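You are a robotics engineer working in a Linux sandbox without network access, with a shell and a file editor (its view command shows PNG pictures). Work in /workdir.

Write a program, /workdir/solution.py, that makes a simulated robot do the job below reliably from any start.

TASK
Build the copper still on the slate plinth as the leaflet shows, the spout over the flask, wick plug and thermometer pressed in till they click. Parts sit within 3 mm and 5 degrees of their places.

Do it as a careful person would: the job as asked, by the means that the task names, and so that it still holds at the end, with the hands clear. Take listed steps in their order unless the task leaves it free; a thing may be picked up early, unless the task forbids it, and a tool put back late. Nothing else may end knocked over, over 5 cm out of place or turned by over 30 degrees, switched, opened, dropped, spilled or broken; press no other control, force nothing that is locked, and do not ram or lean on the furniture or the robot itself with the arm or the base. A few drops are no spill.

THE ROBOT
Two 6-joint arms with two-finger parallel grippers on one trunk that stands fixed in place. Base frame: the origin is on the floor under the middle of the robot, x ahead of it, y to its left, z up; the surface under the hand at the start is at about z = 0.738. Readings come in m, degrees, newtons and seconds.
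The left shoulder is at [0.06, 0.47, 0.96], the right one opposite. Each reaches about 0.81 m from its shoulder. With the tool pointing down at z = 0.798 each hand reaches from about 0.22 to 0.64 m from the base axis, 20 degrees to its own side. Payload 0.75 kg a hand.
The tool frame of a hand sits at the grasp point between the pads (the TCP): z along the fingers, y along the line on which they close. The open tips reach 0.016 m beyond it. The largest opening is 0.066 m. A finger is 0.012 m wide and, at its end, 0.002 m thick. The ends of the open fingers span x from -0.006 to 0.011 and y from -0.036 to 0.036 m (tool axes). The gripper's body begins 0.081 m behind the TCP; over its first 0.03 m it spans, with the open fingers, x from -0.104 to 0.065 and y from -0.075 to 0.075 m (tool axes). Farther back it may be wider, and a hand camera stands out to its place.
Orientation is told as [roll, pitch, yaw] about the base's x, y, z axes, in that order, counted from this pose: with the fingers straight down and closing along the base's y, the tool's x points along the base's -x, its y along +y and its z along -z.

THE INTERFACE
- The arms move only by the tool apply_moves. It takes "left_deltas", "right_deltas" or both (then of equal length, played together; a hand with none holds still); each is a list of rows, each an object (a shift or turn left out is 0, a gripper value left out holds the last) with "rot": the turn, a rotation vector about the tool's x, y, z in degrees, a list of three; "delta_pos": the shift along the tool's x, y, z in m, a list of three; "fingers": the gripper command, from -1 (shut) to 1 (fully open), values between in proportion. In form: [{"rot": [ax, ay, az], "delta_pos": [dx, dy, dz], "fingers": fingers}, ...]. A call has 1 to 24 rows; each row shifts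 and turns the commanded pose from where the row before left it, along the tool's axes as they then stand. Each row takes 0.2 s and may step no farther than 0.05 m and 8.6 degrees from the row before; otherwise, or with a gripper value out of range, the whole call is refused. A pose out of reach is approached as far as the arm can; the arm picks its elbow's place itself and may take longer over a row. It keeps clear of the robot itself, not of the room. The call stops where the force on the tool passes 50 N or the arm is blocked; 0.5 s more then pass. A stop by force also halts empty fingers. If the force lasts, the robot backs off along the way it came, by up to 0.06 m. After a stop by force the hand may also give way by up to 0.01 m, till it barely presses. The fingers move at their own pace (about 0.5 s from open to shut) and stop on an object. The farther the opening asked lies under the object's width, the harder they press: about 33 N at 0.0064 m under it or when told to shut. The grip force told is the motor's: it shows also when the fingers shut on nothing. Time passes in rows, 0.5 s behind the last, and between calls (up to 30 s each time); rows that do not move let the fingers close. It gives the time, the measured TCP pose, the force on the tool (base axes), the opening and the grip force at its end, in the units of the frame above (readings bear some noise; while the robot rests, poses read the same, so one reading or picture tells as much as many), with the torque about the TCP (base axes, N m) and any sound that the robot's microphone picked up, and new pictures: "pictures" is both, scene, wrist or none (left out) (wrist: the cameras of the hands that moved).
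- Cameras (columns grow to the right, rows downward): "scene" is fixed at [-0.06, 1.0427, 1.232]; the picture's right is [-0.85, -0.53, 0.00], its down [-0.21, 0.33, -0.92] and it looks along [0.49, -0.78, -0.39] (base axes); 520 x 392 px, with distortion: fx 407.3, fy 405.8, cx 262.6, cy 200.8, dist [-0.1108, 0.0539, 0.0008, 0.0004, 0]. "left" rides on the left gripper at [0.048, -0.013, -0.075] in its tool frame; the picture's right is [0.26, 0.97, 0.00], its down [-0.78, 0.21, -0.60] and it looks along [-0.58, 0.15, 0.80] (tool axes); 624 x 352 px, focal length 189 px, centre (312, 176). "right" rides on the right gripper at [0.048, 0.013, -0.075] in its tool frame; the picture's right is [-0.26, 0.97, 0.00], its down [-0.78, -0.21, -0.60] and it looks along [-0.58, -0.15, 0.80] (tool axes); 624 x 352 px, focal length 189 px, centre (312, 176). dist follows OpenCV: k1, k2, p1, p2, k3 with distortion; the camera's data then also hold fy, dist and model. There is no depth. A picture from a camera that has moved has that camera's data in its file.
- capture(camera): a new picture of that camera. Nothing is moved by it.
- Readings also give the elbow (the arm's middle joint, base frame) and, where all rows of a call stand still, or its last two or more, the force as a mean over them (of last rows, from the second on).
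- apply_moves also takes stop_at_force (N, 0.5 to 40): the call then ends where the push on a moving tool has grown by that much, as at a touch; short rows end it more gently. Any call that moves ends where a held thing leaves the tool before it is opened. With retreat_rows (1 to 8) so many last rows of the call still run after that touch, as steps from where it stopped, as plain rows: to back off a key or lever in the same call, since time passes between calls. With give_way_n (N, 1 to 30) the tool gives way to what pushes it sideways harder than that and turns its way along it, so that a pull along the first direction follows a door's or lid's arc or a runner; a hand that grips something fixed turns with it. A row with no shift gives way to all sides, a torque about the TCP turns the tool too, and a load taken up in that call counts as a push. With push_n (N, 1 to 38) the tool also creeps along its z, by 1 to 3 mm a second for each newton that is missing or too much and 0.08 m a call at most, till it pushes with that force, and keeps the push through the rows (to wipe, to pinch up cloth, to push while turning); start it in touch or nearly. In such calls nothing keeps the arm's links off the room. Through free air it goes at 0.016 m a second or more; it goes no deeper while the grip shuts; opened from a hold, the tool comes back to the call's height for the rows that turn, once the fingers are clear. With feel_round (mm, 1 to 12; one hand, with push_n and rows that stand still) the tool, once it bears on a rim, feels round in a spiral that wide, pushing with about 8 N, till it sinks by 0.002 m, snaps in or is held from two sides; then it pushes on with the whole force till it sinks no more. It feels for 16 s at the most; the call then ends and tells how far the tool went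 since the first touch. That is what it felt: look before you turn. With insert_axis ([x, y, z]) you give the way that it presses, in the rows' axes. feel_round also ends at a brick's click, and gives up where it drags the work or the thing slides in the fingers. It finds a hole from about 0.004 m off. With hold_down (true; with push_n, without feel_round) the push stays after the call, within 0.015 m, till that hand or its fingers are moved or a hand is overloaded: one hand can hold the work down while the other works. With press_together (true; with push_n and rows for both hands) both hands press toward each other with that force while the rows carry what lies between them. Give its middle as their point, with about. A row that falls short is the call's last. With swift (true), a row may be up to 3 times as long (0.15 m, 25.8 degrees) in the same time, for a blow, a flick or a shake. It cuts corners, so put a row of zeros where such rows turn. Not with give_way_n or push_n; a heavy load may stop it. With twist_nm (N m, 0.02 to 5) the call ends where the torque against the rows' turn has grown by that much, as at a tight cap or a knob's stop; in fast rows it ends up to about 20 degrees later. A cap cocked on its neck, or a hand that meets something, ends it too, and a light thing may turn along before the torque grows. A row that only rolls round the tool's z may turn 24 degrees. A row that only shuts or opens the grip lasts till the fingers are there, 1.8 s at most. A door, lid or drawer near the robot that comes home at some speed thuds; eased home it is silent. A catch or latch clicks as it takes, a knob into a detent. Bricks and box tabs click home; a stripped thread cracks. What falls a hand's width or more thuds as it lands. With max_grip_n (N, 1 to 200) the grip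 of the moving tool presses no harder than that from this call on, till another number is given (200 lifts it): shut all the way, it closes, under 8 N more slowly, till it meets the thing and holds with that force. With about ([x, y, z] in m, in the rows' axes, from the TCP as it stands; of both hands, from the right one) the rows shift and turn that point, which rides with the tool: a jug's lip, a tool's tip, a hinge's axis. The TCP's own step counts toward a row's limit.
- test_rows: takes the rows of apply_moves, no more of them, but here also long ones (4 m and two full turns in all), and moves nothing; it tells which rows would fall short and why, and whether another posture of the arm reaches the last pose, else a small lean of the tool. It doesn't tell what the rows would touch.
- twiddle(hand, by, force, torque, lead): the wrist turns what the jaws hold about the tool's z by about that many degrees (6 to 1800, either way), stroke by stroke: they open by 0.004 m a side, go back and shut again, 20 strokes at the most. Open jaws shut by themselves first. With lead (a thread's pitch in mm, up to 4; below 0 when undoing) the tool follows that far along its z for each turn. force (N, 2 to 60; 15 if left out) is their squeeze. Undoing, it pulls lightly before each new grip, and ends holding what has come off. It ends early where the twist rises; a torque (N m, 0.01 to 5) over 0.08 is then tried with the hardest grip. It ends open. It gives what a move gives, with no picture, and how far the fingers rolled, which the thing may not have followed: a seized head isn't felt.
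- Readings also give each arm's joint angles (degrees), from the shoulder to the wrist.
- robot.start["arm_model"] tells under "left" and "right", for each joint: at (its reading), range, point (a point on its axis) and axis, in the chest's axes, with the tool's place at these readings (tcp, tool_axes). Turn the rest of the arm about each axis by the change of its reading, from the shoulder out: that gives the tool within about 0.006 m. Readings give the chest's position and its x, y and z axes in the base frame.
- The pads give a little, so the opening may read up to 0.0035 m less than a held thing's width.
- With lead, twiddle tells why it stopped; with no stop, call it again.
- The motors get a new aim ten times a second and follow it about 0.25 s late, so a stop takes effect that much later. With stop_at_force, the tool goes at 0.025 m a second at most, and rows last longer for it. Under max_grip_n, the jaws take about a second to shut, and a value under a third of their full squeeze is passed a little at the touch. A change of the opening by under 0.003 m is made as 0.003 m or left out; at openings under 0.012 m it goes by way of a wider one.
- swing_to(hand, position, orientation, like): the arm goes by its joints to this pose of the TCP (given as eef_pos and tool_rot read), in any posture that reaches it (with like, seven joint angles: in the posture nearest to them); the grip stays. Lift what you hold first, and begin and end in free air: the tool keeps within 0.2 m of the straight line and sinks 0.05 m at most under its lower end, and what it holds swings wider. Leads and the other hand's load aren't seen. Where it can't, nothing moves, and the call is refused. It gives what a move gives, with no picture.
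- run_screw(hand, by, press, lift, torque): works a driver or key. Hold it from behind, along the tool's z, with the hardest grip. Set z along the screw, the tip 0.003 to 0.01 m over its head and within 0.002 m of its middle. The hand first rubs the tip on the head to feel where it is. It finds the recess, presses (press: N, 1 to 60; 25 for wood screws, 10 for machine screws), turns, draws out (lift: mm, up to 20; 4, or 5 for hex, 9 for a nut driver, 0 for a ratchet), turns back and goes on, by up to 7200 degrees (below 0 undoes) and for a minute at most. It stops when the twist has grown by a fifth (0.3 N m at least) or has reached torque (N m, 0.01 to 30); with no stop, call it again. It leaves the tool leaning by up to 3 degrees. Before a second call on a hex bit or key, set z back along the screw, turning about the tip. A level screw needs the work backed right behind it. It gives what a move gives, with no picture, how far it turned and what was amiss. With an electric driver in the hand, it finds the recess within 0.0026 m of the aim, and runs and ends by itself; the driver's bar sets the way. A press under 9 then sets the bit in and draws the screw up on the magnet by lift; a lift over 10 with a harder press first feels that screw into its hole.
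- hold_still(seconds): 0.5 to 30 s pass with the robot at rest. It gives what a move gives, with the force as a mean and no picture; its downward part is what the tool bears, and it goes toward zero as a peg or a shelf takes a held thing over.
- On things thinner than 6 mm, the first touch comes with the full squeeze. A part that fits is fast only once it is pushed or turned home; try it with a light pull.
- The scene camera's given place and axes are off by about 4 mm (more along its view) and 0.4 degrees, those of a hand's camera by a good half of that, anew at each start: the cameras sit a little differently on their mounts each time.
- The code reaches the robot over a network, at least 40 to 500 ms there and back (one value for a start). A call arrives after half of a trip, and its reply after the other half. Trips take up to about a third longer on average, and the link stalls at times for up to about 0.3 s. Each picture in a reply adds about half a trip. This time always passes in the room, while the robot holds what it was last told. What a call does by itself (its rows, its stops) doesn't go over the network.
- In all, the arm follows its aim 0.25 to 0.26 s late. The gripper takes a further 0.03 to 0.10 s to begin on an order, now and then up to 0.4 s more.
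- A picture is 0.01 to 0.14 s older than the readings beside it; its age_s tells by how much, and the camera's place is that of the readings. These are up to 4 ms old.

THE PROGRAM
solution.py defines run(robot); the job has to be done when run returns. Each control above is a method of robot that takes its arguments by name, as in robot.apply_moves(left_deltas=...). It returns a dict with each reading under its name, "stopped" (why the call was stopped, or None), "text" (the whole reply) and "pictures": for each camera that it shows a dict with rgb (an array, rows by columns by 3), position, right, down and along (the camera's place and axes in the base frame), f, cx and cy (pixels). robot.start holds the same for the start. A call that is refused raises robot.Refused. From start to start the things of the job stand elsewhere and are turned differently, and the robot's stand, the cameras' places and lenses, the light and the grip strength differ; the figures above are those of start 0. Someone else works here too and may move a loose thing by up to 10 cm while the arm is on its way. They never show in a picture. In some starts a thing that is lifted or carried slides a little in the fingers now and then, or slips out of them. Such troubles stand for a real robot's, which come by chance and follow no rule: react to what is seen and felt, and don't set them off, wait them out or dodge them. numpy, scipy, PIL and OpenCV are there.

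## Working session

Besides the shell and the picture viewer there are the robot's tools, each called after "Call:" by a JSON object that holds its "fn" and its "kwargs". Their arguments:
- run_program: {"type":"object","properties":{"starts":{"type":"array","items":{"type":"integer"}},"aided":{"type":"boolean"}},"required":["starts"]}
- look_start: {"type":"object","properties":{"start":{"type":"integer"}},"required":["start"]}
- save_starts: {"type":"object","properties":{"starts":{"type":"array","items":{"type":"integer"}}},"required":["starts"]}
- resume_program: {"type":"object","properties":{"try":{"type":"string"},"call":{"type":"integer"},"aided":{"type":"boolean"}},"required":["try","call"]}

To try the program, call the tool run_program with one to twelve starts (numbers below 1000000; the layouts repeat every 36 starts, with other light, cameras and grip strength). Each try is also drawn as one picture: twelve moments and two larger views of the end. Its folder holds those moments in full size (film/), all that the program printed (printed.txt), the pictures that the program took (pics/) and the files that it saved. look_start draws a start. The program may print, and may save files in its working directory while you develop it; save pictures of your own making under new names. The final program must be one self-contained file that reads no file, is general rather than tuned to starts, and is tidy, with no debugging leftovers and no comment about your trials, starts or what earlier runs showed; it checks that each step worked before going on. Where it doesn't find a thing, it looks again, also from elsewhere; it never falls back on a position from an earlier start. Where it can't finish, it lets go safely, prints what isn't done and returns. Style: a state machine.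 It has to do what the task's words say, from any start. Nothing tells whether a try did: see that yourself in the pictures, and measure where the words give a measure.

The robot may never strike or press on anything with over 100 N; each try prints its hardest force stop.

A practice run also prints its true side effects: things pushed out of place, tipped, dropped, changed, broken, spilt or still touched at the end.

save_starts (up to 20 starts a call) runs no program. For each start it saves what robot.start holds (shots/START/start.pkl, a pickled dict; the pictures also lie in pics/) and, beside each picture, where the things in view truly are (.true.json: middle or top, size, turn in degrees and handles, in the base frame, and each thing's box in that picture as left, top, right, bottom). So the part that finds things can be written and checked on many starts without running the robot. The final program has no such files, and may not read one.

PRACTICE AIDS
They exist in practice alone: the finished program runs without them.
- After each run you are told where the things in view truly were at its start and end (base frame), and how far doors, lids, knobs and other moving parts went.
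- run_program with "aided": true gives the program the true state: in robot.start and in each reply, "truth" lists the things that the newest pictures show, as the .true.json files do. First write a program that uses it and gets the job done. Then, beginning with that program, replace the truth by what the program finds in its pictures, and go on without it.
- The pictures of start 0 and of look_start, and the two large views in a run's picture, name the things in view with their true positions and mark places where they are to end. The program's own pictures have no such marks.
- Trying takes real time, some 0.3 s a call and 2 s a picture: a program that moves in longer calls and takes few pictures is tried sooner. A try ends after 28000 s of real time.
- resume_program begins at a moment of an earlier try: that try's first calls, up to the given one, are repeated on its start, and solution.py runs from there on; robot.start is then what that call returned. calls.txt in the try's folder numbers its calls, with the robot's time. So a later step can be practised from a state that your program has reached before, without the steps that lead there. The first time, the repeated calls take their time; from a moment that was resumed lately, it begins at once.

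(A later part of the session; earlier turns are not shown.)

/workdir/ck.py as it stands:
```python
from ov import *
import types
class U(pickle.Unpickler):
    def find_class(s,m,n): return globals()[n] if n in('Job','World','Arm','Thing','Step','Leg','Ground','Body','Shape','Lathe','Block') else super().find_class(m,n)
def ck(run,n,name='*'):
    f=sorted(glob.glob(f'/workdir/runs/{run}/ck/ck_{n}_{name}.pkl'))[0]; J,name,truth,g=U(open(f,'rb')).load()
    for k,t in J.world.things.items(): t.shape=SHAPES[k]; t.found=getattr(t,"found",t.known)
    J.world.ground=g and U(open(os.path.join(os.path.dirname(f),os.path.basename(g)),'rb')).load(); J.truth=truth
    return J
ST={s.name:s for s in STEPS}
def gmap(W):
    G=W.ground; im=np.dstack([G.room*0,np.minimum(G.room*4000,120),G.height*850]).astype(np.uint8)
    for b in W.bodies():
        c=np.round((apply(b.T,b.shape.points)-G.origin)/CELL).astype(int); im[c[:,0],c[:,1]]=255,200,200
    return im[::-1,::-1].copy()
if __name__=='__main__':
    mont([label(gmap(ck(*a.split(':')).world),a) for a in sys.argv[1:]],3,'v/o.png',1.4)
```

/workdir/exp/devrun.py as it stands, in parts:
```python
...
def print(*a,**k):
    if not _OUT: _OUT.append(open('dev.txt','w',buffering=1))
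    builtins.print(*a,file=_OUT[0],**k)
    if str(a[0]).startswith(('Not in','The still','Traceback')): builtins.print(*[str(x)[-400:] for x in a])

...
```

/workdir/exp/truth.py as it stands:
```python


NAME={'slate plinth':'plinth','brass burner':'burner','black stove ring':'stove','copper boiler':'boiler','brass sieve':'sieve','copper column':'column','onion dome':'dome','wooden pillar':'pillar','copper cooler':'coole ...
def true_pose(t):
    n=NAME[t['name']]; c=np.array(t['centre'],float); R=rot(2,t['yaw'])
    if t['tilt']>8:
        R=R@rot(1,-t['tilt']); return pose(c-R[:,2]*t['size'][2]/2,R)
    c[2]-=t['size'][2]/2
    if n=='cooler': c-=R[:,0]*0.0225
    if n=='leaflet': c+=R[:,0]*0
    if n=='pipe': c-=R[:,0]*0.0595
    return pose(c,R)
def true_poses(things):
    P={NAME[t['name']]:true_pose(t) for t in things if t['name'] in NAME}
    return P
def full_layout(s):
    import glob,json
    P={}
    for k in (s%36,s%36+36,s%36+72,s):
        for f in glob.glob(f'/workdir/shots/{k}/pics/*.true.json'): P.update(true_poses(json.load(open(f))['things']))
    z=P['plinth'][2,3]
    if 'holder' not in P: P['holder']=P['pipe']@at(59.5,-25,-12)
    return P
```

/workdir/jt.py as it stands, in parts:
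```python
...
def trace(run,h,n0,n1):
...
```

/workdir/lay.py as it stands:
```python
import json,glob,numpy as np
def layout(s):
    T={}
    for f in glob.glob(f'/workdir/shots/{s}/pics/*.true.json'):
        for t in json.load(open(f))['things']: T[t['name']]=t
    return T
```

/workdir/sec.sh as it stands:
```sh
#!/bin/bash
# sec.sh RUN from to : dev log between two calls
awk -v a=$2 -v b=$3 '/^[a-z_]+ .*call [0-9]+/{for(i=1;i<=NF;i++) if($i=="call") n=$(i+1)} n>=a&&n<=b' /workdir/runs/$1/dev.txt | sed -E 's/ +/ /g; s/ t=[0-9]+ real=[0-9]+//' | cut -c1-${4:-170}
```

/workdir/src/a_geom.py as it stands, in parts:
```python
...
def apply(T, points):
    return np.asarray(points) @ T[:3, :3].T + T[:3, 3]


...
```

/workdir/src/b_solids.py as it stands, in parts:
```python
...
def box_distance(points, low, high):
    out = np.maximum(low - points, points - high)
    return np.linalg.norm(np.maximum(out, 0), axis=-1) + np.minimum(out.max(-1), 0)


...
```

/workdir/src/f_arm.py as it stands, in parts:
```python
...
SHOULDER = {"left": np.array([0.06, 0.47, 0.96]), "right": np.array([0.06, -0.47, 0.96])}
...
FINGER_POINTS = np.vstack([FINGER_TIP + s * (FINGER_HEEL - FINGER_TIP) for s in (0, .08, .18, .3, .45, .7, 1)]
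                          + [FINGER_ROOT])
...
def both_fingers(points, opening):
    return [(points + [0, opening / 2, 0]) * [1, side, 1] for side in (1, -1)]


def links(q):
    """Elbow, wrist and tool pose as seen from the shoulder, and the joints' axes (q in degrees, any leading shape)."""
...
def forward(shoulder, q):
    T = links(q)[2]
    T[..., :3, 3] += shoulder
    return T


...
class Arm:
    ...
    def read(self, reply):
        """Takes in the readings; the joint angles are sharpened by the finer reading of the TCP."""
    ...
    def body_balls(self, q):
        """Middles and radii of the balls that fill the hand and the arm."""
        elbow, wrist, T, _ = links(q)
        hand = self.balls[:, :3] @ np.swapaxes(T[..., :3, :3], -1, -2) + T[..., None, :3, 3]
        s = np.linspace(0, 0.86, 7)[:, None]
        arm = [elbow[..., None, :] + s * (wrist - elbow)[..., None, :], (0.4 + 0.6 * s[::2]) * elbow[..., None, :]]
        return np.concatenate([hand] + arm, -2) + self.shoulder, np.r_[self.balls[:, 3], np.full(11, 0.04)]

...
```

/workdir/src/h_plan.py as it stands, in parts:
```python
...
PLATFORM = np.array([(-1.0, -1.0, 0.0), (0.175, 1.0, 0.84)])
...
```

```bash
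cd /workdir && sed -n 331,600p src/j_*.py
```

```text
    def carry(self):
        """Takes the part over its target."""
        world, step, leg, arm = self.world, self.step, self.leg, self.leg.arm
        rise = pick_rise(step) if leg.onto is world.table else seat_rise(step)
        self.spin, leg.place = plan_carry(world, step, arm, self.target(), rise)
        self.go(arm, arm.reach(self.goal(rise / MM), leg.place))
        world.look(arm)
        return self.set_down if leg.onto is world.table else self.align

    def feet(self):
        """The points of the held part that have to meet its seat, in the tool frame."""
        return apply(self.part.local, PIPE_FEET if self.step.name == "pipe" else np.zeros((1, 3)))

    def foot(self):
        return self.feet().mean(0)

    def offset(self):
        """Where the feet of the held part are, from their goal (mm); the highest one tells the height."""
        offsets = (apply(self.leg.arm.T, self.feet()) - apply(self.goal(), self.feet())) / MM
        return np.r_[offsets.mean(0)[:2], offsets[:, 2].max()]

    def look_with_all(self, touched=False):
        """Looks with each camera that is on the work. What the part is to go on has to be there, but may give way to a touch."""
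        world, onto, feet = self.world, self.leg.onto, apply(self.leg.arm.T, self.feet())
        root = world.things["plinth"] if self.leg.final else onto
        for thing in world.things.values():
            if touched and thing.built and abs(flat(feet - thing.T[:3, 3])).min() < 0.01:
                world.loosen(thing, scatter(0.5, 0.1))
        seen = [world.look(eye, {root: scatter(6, 0, 0, 5)})[1] for eye in self.eyes]
        told = [each.get(thing) for each in seen for thing in [onto] + [root] * touched]
        if False in told and True not in told:
            raise Trouble(f"the {onto.name} is not where it was")

    def align(self):
        """Brings the part down close to its seat, with both cameras on it."""
        world, step, arm = self.world, self.step, self.leg.arm
        helper = world.other(arm)
        rim = apply(self.goal(step.depth + 3), self.foot())
        self.eyes, self.misses = [arm], []
        helper.grip(WIDEST)
        if self.watch(self.space(helper, self.leg.place), rim, 25, [arm.camera.T[:3, 3]]):
            self.eyes.append(helper)
            world.look(helper)
        for gap in [step.depth + step.over + 9] + [step.depth + 9] * (step.over > 10):
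            arm.line(self.goal(gap), pace=0.3)
            arm.settle(self.goal(gap), self.foot(), 1.2, 2.5)
            self.look_with_all()
        return self.insert

    def hover(self, gap, level, aside, across, **options):
        """Holds the part at that gap so that the shoulder alone will take it to aside at that level (all mm)."""
        arm = self.leg.arm
        slope = arm.slope(self.foot())
        arm.settle(self.goal(gap, aside + slope * (gap - level)), self.foot(), across, 1.6,
                   0.35 if self.step.name == "pipe" else 0.8, slope, **options)

    def sink_to(self, gap):
        return self.leg.arm.sink(self.foot(), (self.offset()[2] - gap) * MM)

    def insert(self):
        """Lines the part up just over its seat and takes it past the rim."""
        step, arm = self.step, self.leg.arm
        aside = next_try(self.misses)
        arm.line(self.goal(step.depth + 7, aside + 7 * arm.slope(self.foot())), pace=0.2)
        arm.follow([arm.angles + [0, 0.3, 0, 0, 0, 0]], pace=0.2)
        self.look_with_all()
        self.hover(step.depth + 4, step.depth, aside, 0.45)
        if self.sink_to(-5 if step.clicks else step.depth - 3) and step.clicks:
            return self.press
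        return self.lower if self.offset()[2] < step.depth - 3 else self.retry

    def retry(self):
        """The part bore on the rim: lifts it for a try a little to the side."""
        step = self.step
        self.misses.append(self.offset()[:2])
        self.leg.arm.line(self.goal(max(self.offset()[2], step.depth) + 9), pace=0.3)
        if len(self.misses) > 9:
            raise Trouble(f"the {step.name} does not go in")
        self.look_with_all(touched=True)
        return self.insert

    def lower(self):
        """Lowers the part in its seat, using its play to keep the whole build true to the leaflet."""
        world, step, arm = self.world, self.step, self.leg.arm

        def aside():
            off = (drawn_place(world, step) - self.target())[:2, 3] / MM * self.leg.final
            return off * min(1.0, 1.1 / (np.linalg.norm(off) + 1e-9))

        while self.offset()[2] > 7:
            gap = self.offset()[2]
            arm.line(self.goal(max(gap - 9, 3.5), aside()), pace=0.15, learn=False)
            if self.offset()[2] > gap - 1.5 and self.sink_to(gap - 3):
                return self.retry
        self.look_with_all(touched=True)
        if self.offset()[2] > 8.5:
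            return self.retry
        arm.settle(self.goal(1.3, aside()), self.foot(), 0.35, 1.0, 0.7, tries=9, learn=False)
        self.sink_to(2.2)
        return self.release if self.offset()[2] < min(0.55 * step.depth, 5) else self.retry

    def snapped(self):
        return self.step.clicks and any(arm.snapped for arm in self.world.arms)

    def bear_down(self, arm, point, most):
        """Presses harder and harder at a point (in the tool frame), up to that force; tells the force before each push."""
        anchor = arm.T
        for _ in range(20):
            if arm.bearing() > most or np.linalg.norm((arm.T - anchor)[:2, 3]) > 0.006:
                break
            yield arm.bearing()
            arm.push(3.5, apply(arm.T, point), anchor)

    def press(self):
        """Presses the held plug into its hole, no harder than the grip on it bears."""
        step, arm, rim = self.step, self.leg.arm, 0.72 * self.step.depth
        for force in self.bear_down(arm, self.foot(), step.bears):
            if self.snapped() or self.offset()[2] < 0 or force > 19 and self.offset()[2] > rim:
                break
        if self.offset()[2] > rim and not self.snapped():
            arm.relax()
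            self.world.loosen(self.part, scatter(1, 1.5))
            return self.retry
        return self.release

    def push_home(self):
        """Presses a plug from above with the finger tips, till it has clicked and sits flat."""
        world, step, part = self.world, self.step, self.part
        self.attempts[step.name] += 1
        self.pushes += 1
        arm, q = plan_push(world, step)
        R = forward(arm.shoulder, q)[:3, :3]
        tip = FINGER_TIP[0] + (FINGER_TIP[1] - FINGER_TIP[0]) * ramp(R[2, 0], 0.12, -0.12)

        def over(gap):
            return pose(apply(part.T, step.head * MM * UP) + gap * MM * UP - R @ tip, R)

        self.eyes = [arm]
        self.park(world.other(arm))
        self.go(arm, arm.reach(over(25), q))
        self.see_part(arm)
        arm.grip(PUSHING_OPENING)
        arm.line(over(12), pace=0.3)
        arm.settle(over(11), tip, 0.7, 2.0, 1.5)
        arm.line(over(3), pace=0.2)
        arm.settle(over(2.5), tip, 0.8, 1.5, 1.5, learn=False)
        arm.sink(tip, 0.012)
        after = 0
        for force in self.bear_down(arm, tip, 40):
            after += self.snapped()
            if after > 3 and force > 22:
                break
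        arm.relax()
        arm.line(over(25), pace=0.3)
        arm.grip(open_for(step))
        world.loosen(part, scatter(0.2, 0.2, 2.5))
        return self.check

    def set_down(self):
        """Puts the part on the table, to grip it anew."""
        arm = self.leg.arm
        arm.line(self.goal(7), pace=0.3)
        self.hover(4.5, 0, np.zeros(2), 2.0)
        if not self.sink_to(-8):
            raise Trouble(f"nothing bears the {self.step.name}")
        self.eyes = [arm]
        return self.release

    def release(self):
        """Lets go and draws the fingers up."""
        world, step, part, arm = self.world, self.step, self.part, self.leg.arm
        arm.relax()
        arm.grip(open_for(step))
        world.leave(arm, self.leg.onto)
        world.loosen(part, scatter(0.6, 1.5, 2.0, 0.5))
        if part.parent is world.table:
            world.lay(part)
        if self.leg.final:
            seat = seat_pose(world, step)
            square = pose(seat[:3, 3], turn_between(part.T[:3, 2], seat[:3, 2]) @ part.T[:3, :3])
            world.tie(part, part.parent, square, seat[:3, 3], scatter(0.2, 0.4, 2.5, 100) if step.clicks else scatter(1.2, 0.1, 0.2, 100))
        arm.line(shifted(arm.T, pick_rise(step) * UP), pace=0.3)
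        return self.check

    def check(self):
        """Sees that the part sits as it should."""
        world, step, part = self.world, self.step, self.part
        looks = [world.look(eye) for eye in self.eyes]
        moved = world.stray(part.body, [view for view, _ in looks])
        if moved:
            world.put(part, moved.T, scatter(2.5, 1.5), part.parent)
            looks = [world.look(eye) for eye in self.eyes]
            if part.parent is world.table:
                world.lay(part)
        if not any(seen.get(part) for _, seen in looks) and not self.snapped():
            raise Trouble(f"the {part.name} has not stayed where it was put")
        aside, height, lean = self.misplacement()
        true_enough = np.linalg.norm((part.T - drawn_place(world, step))[:2, 3]) < 2.2 * MM or self.attempts[step.name] >= 3
        part.built = self.snapped() if step.clicks else max(aside, height) < 2.8 and lean < 3.5 and true_enough
        pushes = 3 if lean > 3.5 else step.name == "wick"       # the wick can click in askew by too little to be seen
        return self.push_home if self.snapped() and self.pushes < pushes else self.choose

    # The states after a mishap, and the last one.

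    def recover(self):
        """Frees the hands, to look where things are now."""
        world = self.world
        self.troubles, self.fumbles, self.unsure = self.troubles + 1, self.fumbles + 1, True
        for arm in world.arms:
            if arm.load and abs(arm.opening / MM - self.step.width) < 6 and self.fumbles < 4 and not self.is_down():
                return self.put_aside
        for arm in self.eyes:
            with suppress(Trouble):
                self.let_go(arm)
        if self.eyes and self.snapped():
            world.put(self.part, seat_pose(world, self.step), scatter(0.3, 0.5), world.things[self.step.base])
            self.part.built = True
        elif self.eyes:
            self.part.known = self.part.built
        self.leg, self.eyes = None, []
        return self.survey if self.troubles < TROUBLES and self.surveys < 3 else self.finish

    def is_down(self):
        """Whether the held part is in its seat or on the table, where it can be let go."""
        aside, height, _ = self.misplacement()
        return self.snapped() or self.part.body.bottom < self.world.floor + 0.006 or aside < 5 and height < min(self.step.depth - 2, 10)

    def let_go(self, arm):
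        """Opens the fingers, with whatever they hold let down on what is under it, and draws them up."""
        if arm.load:
            self.world.leave(arm, self.world.table)
            with suppress(Trouble):
                arm.relax()
                if arm.opening > 2 * MM and not self.is_down():
                    arm.sink(np.zeros(3), self.part.body.bottom - self.world.floor)
        arm.grip(max(arm.opening, open_for(self.step)))
        if self.space(arm).gaps(arm.angles[None]).min() < 0.02:
            arm.line(shifted(arm.T, pick_rise(self.step) * UP), pace=0.3)

    def put_aside(self):
        """Chooses a free spot for the held part, to begin with it afresh."""
        world, step, leg = self.world, self.step, self.leg
        self.eyes = [leg.arm]
        with suppress(Trouble):
            self.park(world.other(leg.arm))
        for rest, onto in rests(world, STEPS[ORDER[step.name]]):
            if leg.final or np.linalg.norm(rest - self.target()) > 0.02:
                with suppress(Trouble):
                    plan_carry(world, step, leg.arm, rest, pick_rise(step))
                    leg.goal, leg.onto = inv(onto.T) @ rest, onto
                    aside, height, _ = self.misplacement()
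                    return self.lift if aside < 10 and height < step.depth + step.over else self.carry
        raise Trouble(f"there is no free spot for the {step.name}")

    def finish(self):
        """Takes the hands clear."""
        for arm in self.world.arms * 2:
            with suppress(Trouble):
                self.park(arm)
        return None


def run(robot):
    Job(robot).run()
```

```bash
cd /workdir && ls runs/030_start104 && grep -n -i "robot's body\|out of reach\|no way there" -r runs/*/calls.txt | cut -c1-220 | awk -F: '{print $1}' | sort | uniq -c; cat ds.sh; cat jt.py; sed -n 1,80p dev.py
```

```text
calls.txt
ck
dev.txt
film
film.png
log.pkl
looks
pics
printed.txt
solution.py
sv
#!/bin/bash
# short view of dev logs
for r in "$@"; do echo "== $r"; python - $r <<'PY'
import sys,re
o=[]
for l in open(f'/workdir/runs/{sys.argv[1]}/dev.txt'):
    w=l.split()
    if not w: continue
    if w[0]=='approach': o.append(f"\n{w[1][:4]}@{w[3]}{w[6][0].upper()}{'' if w[7] not in('onto=table','onto=holder') else '>'+w[7][5]}{'s' if w[8]!='risk=0' else ''}c{float(w[9][5:]):.0f}")
    elif w[0] in('survey','inspect','retry','push_home','put_aside'): o.append(w[0][:4]+'@'+w[w.index('call')+1])
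    elif w[0] in('TROUBLE','REFUSED','Not','The','Traceback'): o.append('<'+l.strip()[:70]+'>')
    elif w[0]=='SOUND': o.append(w[3].strip("']")+w[1])
    elif w[0]=='stray': o.append(re.sub(' +',' ',l.strip()))
    elif w[0]=='find' and w[2]=='no': o+=['no-'+w[1][:4]]*(w[1]!='holder' and 'no-'+w[1][:4] not in o[-6:])
    elif w[0]=='find' and '*' not in w[3] and w[1]!='holder': o.append('?'+w[1][:4])
    elif w[0]=='true':
        v=[[float(x) for x in g.split()] for g in re.findall(r'\[([^\]]*)\]',l)]; h=lambda a:(a[0]**2+a[1]**2)**.5
        o.append(f"t{v[0][0]:.0f} s{h(v[1]):.1f}{'' if abs(v[1][2])<1.1 else f'z{v[1][2]:.0f}'} p{h(v[2]):.1f} e{h(v[3]):.1f}")
print(' '.join(o).replace(' \n',' | '))
PY
done
# jt.py RUN l|r ck_call last : commanded vs measured joints and torques
from ck import *
def trace(run,h,n0,n1):
    L=pickle.load(open(f'runs/{run}/log.pkl','rb')); a=ck(run,n0).world.arms[h=='r']; T=forward(SHOULDER[a.hand],a.aim+np.array([0,-1,-.4,0,0,0])*(n0==0)); a.snapped=False
    for n,name,k,r in L:
        if n0<n<=n1 and (a.hand+'_deltas' in k or k.get('hand')==a.hand):
            for row in k.get(a.hand+'_deltas',[]): T=T@pose(row.get('delta_pos',[0,0,0]),turn(np.radians(row.get('rot',[0,0,0]))))
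            a.read(r)
            if name=='swing_to': T=pose(k['position'],Rotation.from_euler("xyz",k['orientation'],degrees=True).as_matrix()*[-1,1,-1])
            aim=inverse(SHOULDER[a.hand],T)[int(a.q[4]<0)]
            yield n,a.q,aim-a.q,np.degrees(joint_jacobian(SHOULDER[a.hand],a.q,r[a.hand+'_eef_pos']).T@a.wrench)
            if r['stopped']: T=forward(SHOULDER[a.hand],a.q)
if __name__=='__main__':
    np.set_printoptions(precision=1)
    for n,q,d,t in trace(sys.argv[1],sys.argv[2],int(sys.argv[3]),int(sys.argv[4])): print(n,q[[1,2,4]],'lead',d[[1,2,4]],'Nm',t[[1,2,4]])
def tau(q):
    e,w,T,_=links(q); u=np.array([math.cos(math.radians(q[0])),math.sin(math.radians(q[0])),0]); a=math.radians(q[1])
    return 9.81*(.7926*(.0207*math.cos(a)+.226*math.sin(a))+1.444*e@u+.35/.3*(w-e)@u+.067/.2*(T[:3,3]-w)@u)
def alldata(pat):
  D=[]
  for run in [os.path.basename(f) for f in sorted(glob.glob(f'runs/{pat}')) if os.path.exists(f+'/ck/ck_0_begin.pkl')]:
    states=[l.split() for l in open(f'runs/{run}/dev.txt') if ' call ' in l and l[0]!=' ' and not l.startswith('T')]
    S=[(int(w[w.index('call')+1]),w[0],w[1]) for w in states]
    for h in 'lr':
        last=None
        for n,q,d,t in trace(run,h,0,9999):
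            s=[x for x in S if x[0]<n][-1]; T=links(q)[2]; D.append((run,h,n,s[1],s[2],q,d,t,T[:3,3],q-(q if last is None else last))); last=q
  return D
# loads the program's pieces for offline work
import os; os.environ.setdefault('OMP_NUM_THREADS','1'); os.environ.setdefault('OPENBLAS_NUM_THREADS','1')
import pickle,json,glob,time,sys
for f in sorted(glob.glob('/workdir/src/[a-z]_*.py')): exec(compile(open(f).read(),f,'exec'))
exec(open('/workdir/exp/truth.py').read())
from mont import mont
from lay import layout
np.set_printoptions(precision=2,suppress=True,linewidth=170)
```

```bash
cd /workdir && cat src/g_*.py
```

```text
# ---------------------------------------------------------------- what is known of the room

MOUNT = {hand: pose([0.0478, side * 0.0125, -0.0747], Rotation.from_matrix(np.array(
    [[-side * 0.2558, 0.9667, 0], [-0.7757, -side * 0.2052, -0.5968], [-0.577, -side * 0.1528, 0.8023]]).T).as_matrix())
    for hand, side in (("left", -1), ("right", 1))}
POSTURE_ERROR = np.array([0.15, 0.25, 0.25, 0.3, 0.3, 0.3])
ARM_ERROR = np.r_[1.2, 1.2, 1.2, 3, 3, 3, POSTURE_ERROR, [4 * MM] * 3]
BALL = unit(np.array([(x, y, z) for x in (-1, 0, 1) for y in (-1, 0, 1) for z in (-1, 0, 1) if x or y or z]))


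class FingerEdges(Shape):
    """The outline of the open fingers, by which a camera's place on its hand is measured."""

    def __init__(self):
        lines = [(FINGER_TIP[0], FINGER_TIP[1], 0.1, 0.9, 6), (FINGER_TIP[3], FINGER_HEEL[3], 0.03, 0.8, 40),
                 (FINGER_TIP[0], FINGER_HEEL[0], 0.03, 0.7, 40)]
        points = np.vstack([a + np.linspace(s0, s1, n)[:, None] * (b - a) for a, b, s0, s1, n in lines])
        runs = np.vstack([np.tile(unit(b - a), (n, 1)) for a, b, _, _, n in lines])
        runs = np.vstack([runs, runs * [1, -1, 1]])
        self.creases = np.hstack([np.vstack(both_fingers(points, WIDEST)), runs, runs])
        self.solids = self.back = ()
        self.middle, self.radius = np.zeros(3), 0.0


class Thing:
    """A pose that hangs on a parent (an arm, another thing or nothing), with six entries in the world's covariance."""

    def __init__(self, name, parent, local, index):
        self.name, self.parent, self.local, self.index = name, parent, local, slice(index, index + 6)
        self.shape = SHAPES.get(name)
        self.found = False          # it has been found once
        self.known = False          # its place is known now
        self.moved = False          # a hand has been at it
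        self.built = False          # it sits where the leaflet shows it

    @property
    def T(self):
        return self.parent.T @ self.local if self.parent else self.local

    @property
    def body(self):
        return Body(self.name, self.shape, self.T)

    def own_jacobian(self, pivot):
        T = self.T
        R = T[:3, :3]
        return np.block([[R, np.cross(R.T, pivot - T[:3, 3]).T], [0 * R, R]])

    def jacobian(self, pivot):
        J = self.parent.jacobian(pivot) if self.parent else np.zeros((6, STATES))
        J[:, self.index] = self.own_jacobian(pivot)
        return J

    def correct(self, change):
        self.local = self.local @ pose(change[:3], turn(change[3:]))


def sliding(arm, shift, lean, height, spin):
    """The covariance by which an arm's load may move about the line between the pads, told about the load's middle."""
    carried = np.eye(6)
    carried[:3, 3:] = np.cross(np.eye(3), arm.load.body.middle - apply(arm.T, FINGER_TIP[:2].mean(0))).T
    return carried @ scatter(shift, lean, height, spin, arm.T[:3, 1]) @ carried.T


class World:
    """One Kalman filter over the arms' errors, the cameras' mounts, the table and all things on it."""

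    def __init__(self, robot):
        self.robot, self.P = robot, np.zeros((STATES, STATES))
        self.arms = [Arm(robot, "left", 0), Arm(robot, "right", 15)]
        indices = iter(range(30, STATES, 6))
        self.table = Thing("table", None, pose([0.45, 0, 0.74]), next(indices))
        self.P[self.table.index, self.table.index] = scatter(0, 0, height=10)
        self.things = {name: Thing(name, self.table, np.eye(4), next(indices)) for name in SHAPES}
        for arm in self.arms:
            self.P[arm.index, arm.index] = np.diag(ARM_ERROR) ** 2
            arm.camera = Thing("camera", arm, MOUNT[arm.hand], next(indices))
            self.P[arm.camera.index, arm.camera.index] = scatter(1.4, 0.25, height=3)
        self.ground = None
        self.frames = [*self.arms, *[arm.camera for arm in self.arms], self.table, *self.things.values()]

    @property
    def floor(self):
        return self.table.T[2, 3]

    def other(self, arm):
        return self.arms[arm is self.arms[0]]

    def bodies(self, *without):
        return [t.body for t in self.things.values() if t.known and t not in without]

    # The filter.

    def update(self, H, S, step, after=0.0):
        """Takes in that the quantities H x, of covariance S, were found at step with the covariance after."""
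        K = np.linalg.solve(S, H @ self.P).T
        self.P -= K @ (S - after) @ K.T
        self.P = (self.P + self.P.T) / 2
        change = K @ step
        for frame in self.frames:
            frame.correct(change[frame.index])

    def loosen(self, thing, S):
        """The thing may have moved: adds a covariance, told in base axes about its middle."""
        back = np.linalg.inv(thing.own_jacobian(thing.body.middle))
        self.P[thing.index, thing.index] += back @ S @ back.T

    def drift(self, arm, least=0.0):
        """The part of the arm's errors that goes with its posture changes as it moves."""
        keep = math.exp(-np.sum((arm.q - arm.settled_at) ** 2) / 35 ** 2 - least)
        arm.settled_at, i = arm.q.copy(), slice(arm.index.start + 6, arm.index.start + 12)
        self.P[i] *= keep
        self.P[:, i] *= keep
        self.P[i, i] += np.diag(POSTURE_ERROR ** 2) * (1 - keep ** 2)
        arm.correct(np.r_[np.zeros(6), arm.errors[6:12] * (keep - 1), np.zeros(3)])

    def hang(self, thing, parent):
        """From now on the thing moves with that parent."""
        T = thing.T
        old = thing.jacobian(T[:3, 3]) - parent.jacobian(T[:3, 3])
        A = np.eye(STATES)
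        A[thing.index] = np.linalg.solve(thing.own_jacobian(T[:3, 3]), old)
        self.P = A @ self.P @ A.T
        thing.parent, thing.local = parent, inv(parent.T) @ T

    def put(self, thing, T, S, parent=None):
        """Forgets where the thing was: it is at T, within the covariance S, on the parent or the table."""
        thing.parent = parent or self.table
        thing.local, thing.known, thing.found = inv(thing.parent.T) @ T, True, True
        self.P[thing.index] = self.P[:, thing.index] = 0
        self.loosen(thing, S)

    def tie(self, thing, frame, T, pivot, noise):
        """Takes in that the thing is at T, which moves with the frame, within the noise (about the pivot)."""
        H = thing.jacobian(pivot) - frame.jacobian(pivot)
        carried = T @ inv(thing.T)
        self.update(H, H @ self.P @ H.T + noise, np.r_[apply(carried, pivot) - pivot, rotvec(carried)])

    def doubt(self, thing, frame, pivot):
        """The covariance of a thing's pose as seen from a frame."""
        H = thing.jacobian(pivot) - frame.jacobian(pivot)
        return H @ self.P @ H.T

    # Pictures.

    def shoot(self, arm):
        """A picture from the resting arm, with the readings that go with it."""
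        reply = arm.send([{"delta_pos": [0.0, 0.0, 0.0]}], pictures="wrist")
        self.other(arm).read(reply)
        for each in self.arms:
            self.drift(each)
        return reply["pictures"][arm.hand]

    def picture(self, arm):
        """A new view, with the hands masked out."""
        shot = self.shoot(arm)
        other = self.other(arm)
        balls = [middle + radius * BALL for middle, radius in zip(*other.body_balls(other.angles))]
        view = View(shot, arm.camera.T, arm.fingers() + other.fingers() + balls)
        view.arm, view.q = arm, arm.q
        return view

    @contextmanager
    def recall(self, view):
        """Lets the arm stand, in thought, where it took the view."""
        arm, now = view.arm, view.arm.q
        arm.q = view.q
        self.drift(arm)
        view.camera = arm.camera.T
        yield arm
        view.camera, arm.q = arm.camera.T, now
        self.drift(arm)

    def measure_mount(self, arm):
        """Finds the camera's place on the hand from the open fingers in its picture."""
        view = View(self.shoot(arm), arm.camera.T)
        H = arm.jacobian(arm.T[:3, 3]) - arm.camera.jacobian(arm.T[:3, 3])
        S = H @ self.P @ H.T + scatter(0.2, 0.05)
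        match = fit(view, Body("fingers", FingerEdges(), arm.T), S)
        if match and match.support > 0.5:
            self.update(H, S, match.step, match.covariance)
            return True
        return False

    def match(self, view, thing, slack=None):
        """Fits one thing to the view and takes in the result; slack is a covariance by which it may have moved.

        Gives True if it is there, False if it isn't and None if the view can't tell."""
        arm, body = view.arm, thing.body
        view.camera = arm.camera.T
        others, sight = self.bodies(thing), body.middle - view.camera[:3, 3]
        distance, edges = np.linalg.norm(sight), Edges(view, body, others)
        H = thing.jacobian(body.middle) - arm.camera.jacobian(body.middle)
        S = H @ self.P @ H.T + scatter(0.2 + 1.2 * distance, 0.02 / body.shape.radius,
                                       0.3 + distance * (2 + 0.2 / body.shape.radius), axis=sight / distance)
        match = fit(view, body, S, others, edges)
        if match and slack is not None and match.merit < 0.7:
            moved = fit(view, body, S + slack, others, edges)
            gain = 0.23 if thing.parent in self.arms and match.merit > 0.3 else 0.1
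            if moved and moved.merit > max(match.merit + gain, 0.35):
                match, S = moved, S + slack
                self.loosen(thing, slack)
        if match is None or match.merit < 0.27:
            return False if match and match.count > 50 else None
        self.update(H, S, match.step, match.covariance)
        return True

    def absorb(self, view, slack):
        """Fits all known things to the view; gives what it told of each."""
        shown = [(len(Edges(view, t.body, self.bodies(t), cell=4)), t) for t in self.things.values() if t.known]
        seen = {thing: self.match(view, thing, slack.get(thing))
                for count, thing in sorted(shown, key=lambda pair: -pair[0]) if count >= 12}
        view.camera = view.arm.camera.T
        return seen

    def look(self, arm, slack=None):
        """Takes a picture and fits all known things to it; gives the view and what it told of each."""
        view, slack = self.picture(arm), {self.things["holder"]: scatter(6, 0, 0, 5), **(slack or {})}
        for each in self.arms:
            if each.load:
                self.loosen(each.load, sliding(each, 0.2, 0.08, 0.05, 0.3) * (each is arm))
                slack[each.load] = sliding(each, 2.5, 3, 0.2, 9)
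        return view, self.absorb(view, slack)

    def review(self, views):
        """Fits all known things to earlier views afresh; gives those that the views speak against."""
        for arm in self.arms:
            self.P[arm.index, arm.index] += np.diag(0.2 * ARM_ERROR) ** 2
        votes = {thing: 0 for thing in self.things.values() if thing.known}
        for thing in votes:
            self.loosen(thing, scatter(2, 0, 0, 1) if thing.parent is self.table else scatter(0.5, 0.2))
        for view in views:
            with self.recall(view):
                for thing, there in self.absorb(view, {}).items():
                    votes[thing] += {True: 1, False: -1, None: 0}[there]
        return [thing for thing in votes if votes[thing] < 0]

    def stray(self, body, views):
        """The body at a pose nearby that the views bear out clearly better, if there is one."""
        others = self.bodies(self.things[body.name])

        def merit(candidate):
            return sum(m.merit for m in (fit(view, candidate, scatter(0.7, 0.5), others) for view in views) if m)

        matches = [fit(view, body.at(shifted(body.T, rise * UP)), scatter(4, 6), others) for view in views for rise in (0, 0.01)]
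        best = max((match.body for match in matches if match), key=merit, default=body)
        return best if merit(best) > merit(body) + 0.09 * len(views) else None

    # Taking and leaving things.

    def take(self, arm, thing):
        """The fingers have shut on the thing: it rides along with them."""
        self.drift(arm, 0.03)
        self.hang(thing, arm)
        arm.load, thing.built = thing, False
        self.loosen(thing, sliding(arm, 0.4, 1.5, 2.0, 1.0))

    def square(self, arm, pad):
        """Takes in that the axis of the load runs square between the pads, at that point (in the tool frame)."""
        T, across, pad = arm.load.T, arm.T[:3, 1], apply(arm.T, pad)
        axis = T[:3, 2]
        point = T[:3, 3] + axis * ((pad - T[:3, 3]) @ axis)
        squared = turn_between(axis, axis - across * (axis @ across))
        T = nudged(T, np.r_[across * ((pad - point) @ across), rotvec(squared)], point)
        noise = scatter(100, 0, 0.3, axis=across) + scatter(0, 100, 0, 0.5, axis=unit(np.cross(across, axis)))
        self.tie(arm.load, arm, T, point, noise)

    def leave(self, arm, parent):
        """The fingers have opened: the load stays on the parent."""
        self.drift(arm, 0.03)
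        self.hang(arm.load, parent)
        arm.load = None

    def lay(self, thing):
        """Takes in that the thing rests on the table."""
        T, middle = thing.T, thing.body.middle
        if upright(T):
            T = nudged(T, np.r_[0, 0, 0, rotvec(turn_between(T[:3, 2], UP))], middle)
        T = shifted(T, (self.floor - thing.body.at(T).bottom) * UP)
        self.tie(thing, self.table, T, middle, scatter(100, 0.2 if upright(T) else 100, 0.3, 100))
```

```bash
cd /workdir && cat ck.py && cat > z.py <<'E'
from ck import *
import re
for f in sorted(glob.glob('runs/*/log.pkl')):
    try: L=pickle.load(open(f,'rb'))
    except Exception as e: continue
    c=0
    for it in L:
        if not (isinstance(it,tuple) and len(it)==4): continue
        n,name,k,r=it
        if isinstance(r,dict) and "robot's body" in r.get('text',''):
            h='left' if 'left_deltas' in k else 'right'
            c+=1
            if c<=2:
                q=np.array(r[h+'_joint angles'])[[0,1,3,4,5,6]]*[(-1 if h=='left' else 1),1,1,(-1 if h=='left' else 1),1,(-1 if h=='left' else 1)]
                e,w,T,_=links(q)
                print(f[5:-8],n,h,np.array(r[h+'_eef_pos']),q,'elbow',e+SHOULDER[h],'wrist',w+SHOULDER[h], 'z',T[:3,2],'x',T[:3,0])
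                if '104' in f: print([l for l in r['text'].split('\n') if 'body' in l])
E
python z.py
```

```text
from ov import *
import types
class U(pickle.Unpickler):
    def find_class(s,m,n): return globals()[n] if n in('Job','World','Arm','Thing','Step','Leg','Ground','Body','Shape','Lathe','Block') else super().find_class(m,n)
def ck(run,n,name='*'):
    f=sorted(glob.glob(f'/workdir/runs/{run}/ck/ck_{n}_{name}.pkl'))[0]; J,name,truth,g=U(open(f,'rb')).load()
    for k,t in J.world.things.items(): t.shape=SHAPES[k]; t.found=getattr(t,"found",t.known)
    J.world.ground=g and U(open(os.path.join(os.path.dirname(f),os.path.basename(g)),'rb')).load(); J.truth=truth
    return J
ST={s.name:s for s in STEPS}
def gmap(W):
    G=W.ground; im=np.dstack([G.room*0,np.minimum(G.room*4000,120),G.height*850]).astype(np.uint8)
    for b in W.bodies():
        c=np.round((apply(b.T,b.shape.points)-G.origin)/CELL).astype(int); im[c[:,0],c[:,1]]=255,200,200
    return im[::-1,::-1].copy()
if __name__=='__main__':
    mont([label(gmap(ck(*a.split(':')).world),a) for a in sys.argv[1:]],3,'v/o.png',1.4)
024_start41 844 left [0.2  0.49 0.88] [ 20.4 -21.  150.5 -10.7  64.2  73.3] elbow [0.01 0.45 1.26] wrist [0.23 0.53 1.07] z [-0.15 -0.24 -0.96] x [-0.69  0.72 -0.07]
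024_start41 846 left [0.2  0.49 0.88] [ 19.8 -21.  150.5 -10.2  64.2  72.7] elbow [0.01 0.45 1.26] wrist [0.23 0.53 1.07] z [-0.16 -0.23 -0.96] x [-0.68  0.73 -0.06]
030_start104 472 right [0.22 0.21 0.8 ] [ 68.8  62.8  51.   59.   34.  -81. ] elbow [ 0.17 -0.2   1.04] wrist [0.27 0.06 0.92] z [-0.21  0.77 -0.6 ] x [ 0.21 -0.56 -0.8 ]
["right hand out of reach, approached as far as the arm can: row 5 (row 5: the arm would meet the robot's body; short by 0.006 m and 0.0 degrees)"]
030_start104 524 right [0.21 0.21 0.84] [ 69.9  57.8  52.6  52.9  36.2 -73.2] elbow [ 0.16 -0.2   1.07] wrist [0.25 0.06 0.96] z [-0.23  0.76 -0.62] x [ 0.2  -0.58 -0.79]
["right hand out of reach, approached as far as the arm can: row 1 (row 1: the arm would meet the robot's body; short by 0.028 m and 2.0 degrees)"]
```

```bash
cd /workdir && ls runs/030_start104/film | head -20; python -c "
from PIL import Image
im=Image.open('runs/030_start104/film.png'); print(im.size)"
```

```text
00_0s.png
01_36s.png
02_58s.png
03_145s.png
04_215s.png
05_269s.png
06_382s.png
07_476s.png
08_665s.png
09_918s.png
10_1030s.png
11_1145s.png
(1280, 1000)
```

View /workdir/runs/030_start104/film.png

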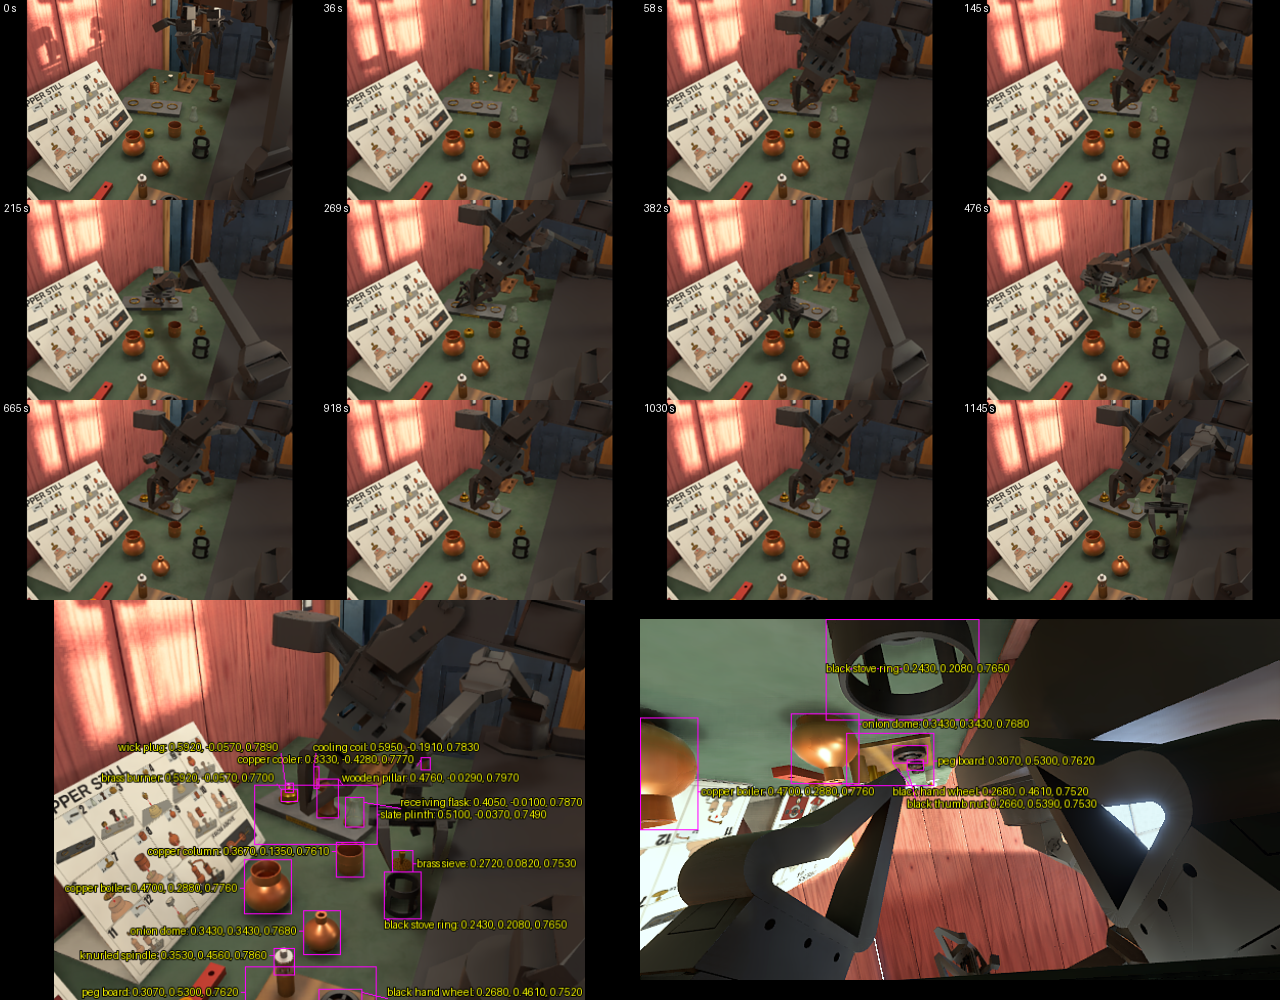

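```bash
cd /workdir && ls runs/030_start104/ck | sort -t_ -k2 -n | awk -F_ '$2>440 && $2<530' | tr '\n' ' '; cat > z.py <<'E'
from ck import *
def gaps(run,n,h,ckn):
    L=pickle.load(open(f'runs/{run}/log.pkl','rb')); J=ck(run,ckn); a=J.world.arms[h=='r']; a.snapped=False
    for m,name,k,r in L:
        if m in n and isinstance(r,dict):
            a.read(r)
            for tag,q,sh in (('true',a.angles,a.shoulder),('read',a.q,SHOULDER[a.hand])):
                T=forward(sh,q); mid,rad=a.body_balls(q); mid=mid-a.shoulder+sh
                f=apply(T,np.vstack(both_fingers(FINGER_POINTS,a.opening)))
                g=box_distance(mid,*PLATFORM)-rad; gf=box_distance(f,*PLATFORM)
                print(m,name,tag,'ball',g.argmin(),mid[g.argmin()].round(3)*1000,round(g.min()*1000),'finger',f[gf.argmin()].round(3)*1000,round(gf.min()*1000), "body" in r['text'])
        elif m in n: print(m,name,r)
import os
def near(run,n): return max(int(f.split('_')[1]) for f in os.listdir(f'runs/{run}/ck') if f.startswith('ck') and int(f.split('_')[1])<n)
gaps('030_start104',range(469,477),'r',near('030_start104',470))
gaps('024_start41',range(843,846),'l',near('024_start41',843))
E
python z.py
```

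```text
ground_52.pkl ck_461_check.pkl ck_462_approach.pkl ck_462_choose.pkl ck_467_grasp.pkl ck_472_recover.pkl ck_474_survey.pkl ck_521_approach.pkl ck_521_calibrate.pkl ck_521_choose.pkl ck_521_review.pkl ck_521_search.pkl ground_521.pkl ck_524_recover.pkl ck_526_survey.pkl 469 apply_moves true ball 7 [218. 121. 874.] 25 finger [193. 157. 823.] 18 False
469 apply_moves read ball 7 [202. 128. 873.] 12 finger [178. 162. 820.] 3 False
470 apply_moves true ball 7 [217. 120. 868.] 21 finger [192. 155. 817.] 17 False
470 apply_moves read ball 7 [201. 127. 867.] 8 finger [177. 160. 814.] 2 False
471 apply_moves true ball 7 [218. 120. 871.] 23 finger [192. 155. 820.] 17 False
471 apply_moves read ball 7 [202. 127. 870.] 10 finger [178. 160. 817.] 3 False
472 apply_moves true ball 7 [218. 120. 861.] 18 finger [193. 155. 809.] 18 True
472 apply_moves read ball 7 [202. 126. 860.] 3 finger [177. 184. 835.] 2 True
473 apply_moves true ball 7 [218. 120. 859.] 17 finger [193. 155. 808.] 18 False
473 apply_moves read ball 7 [202. 127. 858.] 3 finger [177. 185. 834.] 2 False
474 apply_moves true ball 7 [219. 121. 911.] 54 finger [201. 186. 851.] 28 False
474 apply_moves read ball 7 [203. 127. 911.] 46 finger [187. 199. 845.] 13 False
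475 apply_moves true ball 18 [ 118. -392. 1035.] 155 finger [300. 137. 938.] 158 False
475 apply_moves read ball 18 [ 111. -388. 1035.] 155 finger [288. 143. 934.] 147 False
476 apply_moves true ball 18 [  38. -480. 1079.] 199 finger [ 363. -318. 1103.] 323 False
476 apply_moves read ball 18 [  32. -477. 1079.] 199 finger [ 362. -320. 1102.] 322 False
843 apply_moves true ball 2 [170. 546. 957.] 103 finger [173. 475. 871.] 31 False
843 apply_moves read ball 2 [165. 544. 957.] 103 finger [168. 472. 872.] 32 False
844 apply_moves true ball 2 [168. 538. 960.] 106 finger [171. 469. 872.] 32 True
844 apply_moves read ball 2 [164. 535. 960.] 106 finger [166. 466. 872.] 32 True
845 apply_moves true ball 2 [168. 538. 960.] 106 finger [171. 469. 872.] 32 False
845 apply_moves read ball 2 [164. 535. 960.] 106 finger [166. 466. 872.] 32 False
```

```bash
cd /workdir && ./sec.sh 030_start80 835 856 150; ls runs/030_start80/ck | sort -t_ -k2 -n | awk -F_ '$2>820 && $2<856' | tr '\n' ' '; cat > z.py <<'E'
from jt import *
np.set_printoptions(precision=1)
n0=max(int(f.split('_')[1]) for f in os.listdir(f'runs/030_start80/ck') if f.startswith('ck') and int(f.split('_')[1])<836)
L={n:(name,k,r) for n,name,k,r in pickle.load(open('runs/030_start80/log.pkl','rb'))}
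for n,q,d,t in trace('030_start80','l',n0,858):
    print(n,L[n][0][:5],len(L[n][1].get('left_deltas',[])),q,'lead',d,'Nm',t[[1,2,4]],L[n][2]['time_s'],L[n][2]['stopped'])
print(L[850][2]['text'][:600])
E
python z.py
```

```text
grasp thermometer call 835
 look 837 l 0.1s ther(0.52,99,5) | err vs plin [ 0.5 -1.7 0.6] tilt 0.2/[0]
 settle 4x [ 0.9 -0.3 0.7] [-0.1 0. 0. ]
 settle 2x [-0.1 -1.1 -0.5] [-0.4 0.3 0.1]
lift thermometer call 845
 look 847 l 0.2s ther(0.78,65,3) | err vs plin [ 0.7 -1.6 0.3] tilt 0.7/[0]
carry thermometer call 847
TROUBLE 850 carry the left arm does not follow
recover thermometer call 850
put_aside thermometer call 850
carry thermometer call 850
 travel l 1 -> [-67. 44. 78. 0. 34. 1.] off [-0.3 -0.2 2. 0.3 -1.2 0.9]
 look 852 l 0.2s wick(0.0,66,0) ther(0.82,66,2) | err vs pipe [ 2.1 -1.6 -1.3] tilt 0.8/[0]
set_down thermometer call 852
 settle 2x [ 0.6 -0.2 -0. ] [ 0.4 0.1 -0.2]
 sink 858 True 0.1,-1.4,4.5(F-2.6) -0.3,-0.2,1.2(o0.01 F1.9) -0.2,-0.2,1.0(o0.25 F5.4) -0.2,-0.2,1.0(o0.51 F5.5)
ck_824_release.pkl ck_827_check.pkl ck_829_approach.pkl ck_829_choose.pkl ck_835_grasp.pkl ck_845_lift.pkl ck_847_carry.pkl ck_850_carry.pkl ck_850_put_aside.pkl ck_850_recover.pkl ck_852_set_down.pkl 836 apply 3 [-65.6  59.4  48.8  -1.1  46.4  -3.2] lead [ 0.3 -0.5  0.7  0.6 -1.1 -1. ] Nm [-1.1 -0.8 -0.2] 1333.5 None
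837 apply 1 [-65.6  59.4  48.8  -1.1  46.3  -3.2] lead [ 0.3 -0.5  0.7  0.6 -1.  -0.9] Nm [-1.9 -1.3 -0.4] 1334.5 None
838 apply 3 [-65.6  59.4  48.8  -1.   46.1  -3.1] lead [ 0.1 -1.3  0.6  0.9 -0.9 -1.4] Nm [-0.4 -0.3 -0.1] 1336.0 None
839 apply 2 [-65.6  59.4  48.8  -0.3  46.1  -3.9] lead [ 0.1 -1.3  0.6  0.5 -0.5 -1. ] Nm [-0.8 -1.2 -0.8] 1337.1 None
840 apply 2 [-65.6  59.4  48.8  -1.1  46.1  -3.1] lead [ 0.1 -1.3  0.5  0.5 -0.3 -1. ] Nm [-1.1 -1.1 -0.6] 1338.2 None
841 apply 2 [-65.6  59.4  48.7  -0.9  46.6  -3.5] lead [ 0.1 -1.4  0.6  1.1 -0.6 -1.3] Nm [0.6 0.4 0.1] 1339.3 None
842 apply 4 [-65.6  61.5  48.5  -0.9  44.8  -3.6] lead [ 0.3 -0.5  0.1  0.2 -1.1 -0.6] Nm [0.4 1.6 1.3] 1340.8 None
843 apply 3 [-65.6  61.6  48.5  -0.9  44.8  -3.6] lead [ 0.2 -1.4  0.5  1.1 -0.8 -1.3] Nm [0.7 1.2 0.7] 1342.0 None
844 apply 2 [-65.6  61.6  48.5  -0.5  44.8  -3.6] lead [ 0.1 -1.4  0.5  0.9 -1.3 -1.5] Nm [0.4 0.4 0.3] 1343.1 None
845 apply 1 [-65.6  61.6  48.6  -0.4  44.4  -4. ] lead [ 0.2 -1.4  0.5  0.8 -0.8 -1. ] Nm [-0.7 -0.7 -0.4] 1344.7 None
846 apply 13 [-65.6  58.3  48.5  -0.5  47.9  -4. ] lead [ 0.1 -2.6  0.1  0.6 -0.2 -1. ] Nm [ 1.2 -0.2 -0.7] 1348.0 None
847 apply 1 [-65.6  58.3  48.6  -0.5  47.9  -4. ] lead [ 0.1 -2.6  0.1  0.6 -0.2 -1. ] Nm [ 0.8 -0.5 -0.8] 1348.9 None
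848 apply 6 [-65.6  55.2  47.3  -0.5  52.6  -4. ] lead [ 0.2 -2.6 -0.2  0.6 -0.2 -0.6] Nm [ 2.2  1.  -0. ] 1351.1 None
849 apply 24 [-50.7  38.8  25.4  -1.2  90.1  -3.5] lead [ 0.1 -3.9  3.1  0.2 -1.6 -0.6] Nm [ 0.6 -0.1 -0.5] 1356.6 None
850 apply 2 [-46.5  35.3  18.   -1.9 100.8  -3.4] lead [-0.2 -5.1  5.6  0.7 -2.8 -0.6] Nm [ 1.   0.4 -0.2] 1357.7 None
851 apply 11 [-67.6  43.3  78.9  -1.2  33.   -2.5] lead [ 0.1 -0.3  0.8  0.8 -1.  -1.4] Nm [-1.  -0.5 -0.1] 1360.6 None
852 apply 1 [-67.6  43.3  79.2  -1.2  32.7  -2.5] lead [ 0.1 -0.3  0.5  0.8 -0.7 -1.4] Nm [-1.  -0.8 -0.2] 1361.5 None
853 apply 4 [-67.6  46.9  78.6  -1.3  29.4  -3.5] lead [ 0.3 -0.2 -0.3  0.7 -0.8 -1.4] Nm [-0.4  0.9  0.7] 1363.2 None
854 apply 2 [-67.5  47.3  77.8  -1.4  29.6  -3.1] lead [ 0.3 -0.1 -0.6  0.8 -0.4 -1.1] Nm [-0.3  1.1  0.7] 1364.3 None
855 apply 2 [-67.5  47.3  77.2  -1.1  29.5  -3.8] lead [ 0.1 -1.8 -0.1  1.  -0.8 -1.3] Nm [1.5 1.1 0.3] 1365.4 None
856 apply 3 [-67.4  47.6  77.4  -1.1  29.3  -3.8] lead [ 0.1 -0.2  0.3  0.7 -0.5 -1.2] Nm [-1.1 -0.8 -0.3] 1366.9 None
857 apply 1 [-67.4  47.6  77.4  -1.1  29.1  -3.8] lead [ 0.1  0.1  0.3  0.7 -0.4 -1.2] Nm [-3.2 -1.7 -0.3] 1367.8 None
858 apply 1 [-67.4  47.6  77.4  -1.1  29.1  -3.8] lead [ 0.1  0.4  0.3  0.7 -0.4 -1.2] Nm [-3.3 -1.5 -0.2] 1368.6 None
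time_s: 1357.7
left_eef_pos: [0.4337, 0.0664, 1.1696]
left_tool_rot: [-3.4, -25.7, -43.1]
left_ft_force: [0.6, -1.1, -1.5]
left_moment: [-0.03, -0.08, 0.07]
left_grip_width: 0.0305
left_finger_force: 26.5
left_joint angles: [46.5, 35.4, 0.0, 18.0, 1.9, 100.8, 3.4]
left_elbow: [0.213, 0.309, 1.1701]
right_eef_pos: [0.2751, -0.4777, 1.0988]
right_tool_rot: [-4.4, -29.8, 4.9]
right_ft_force: [2.9, -0.5, 1.4]
right_moment: [-0.02, -0.12, 0.01]
right_grip_width: 0.0342
right_finger_force: 0.0
right_joint angles: [-0.4, -46.8, 0.0, 124.7, -1.8, 72.1, -4.1]
right_elbow: [-0.1181, -0.4688, 1.2091]
lef
```

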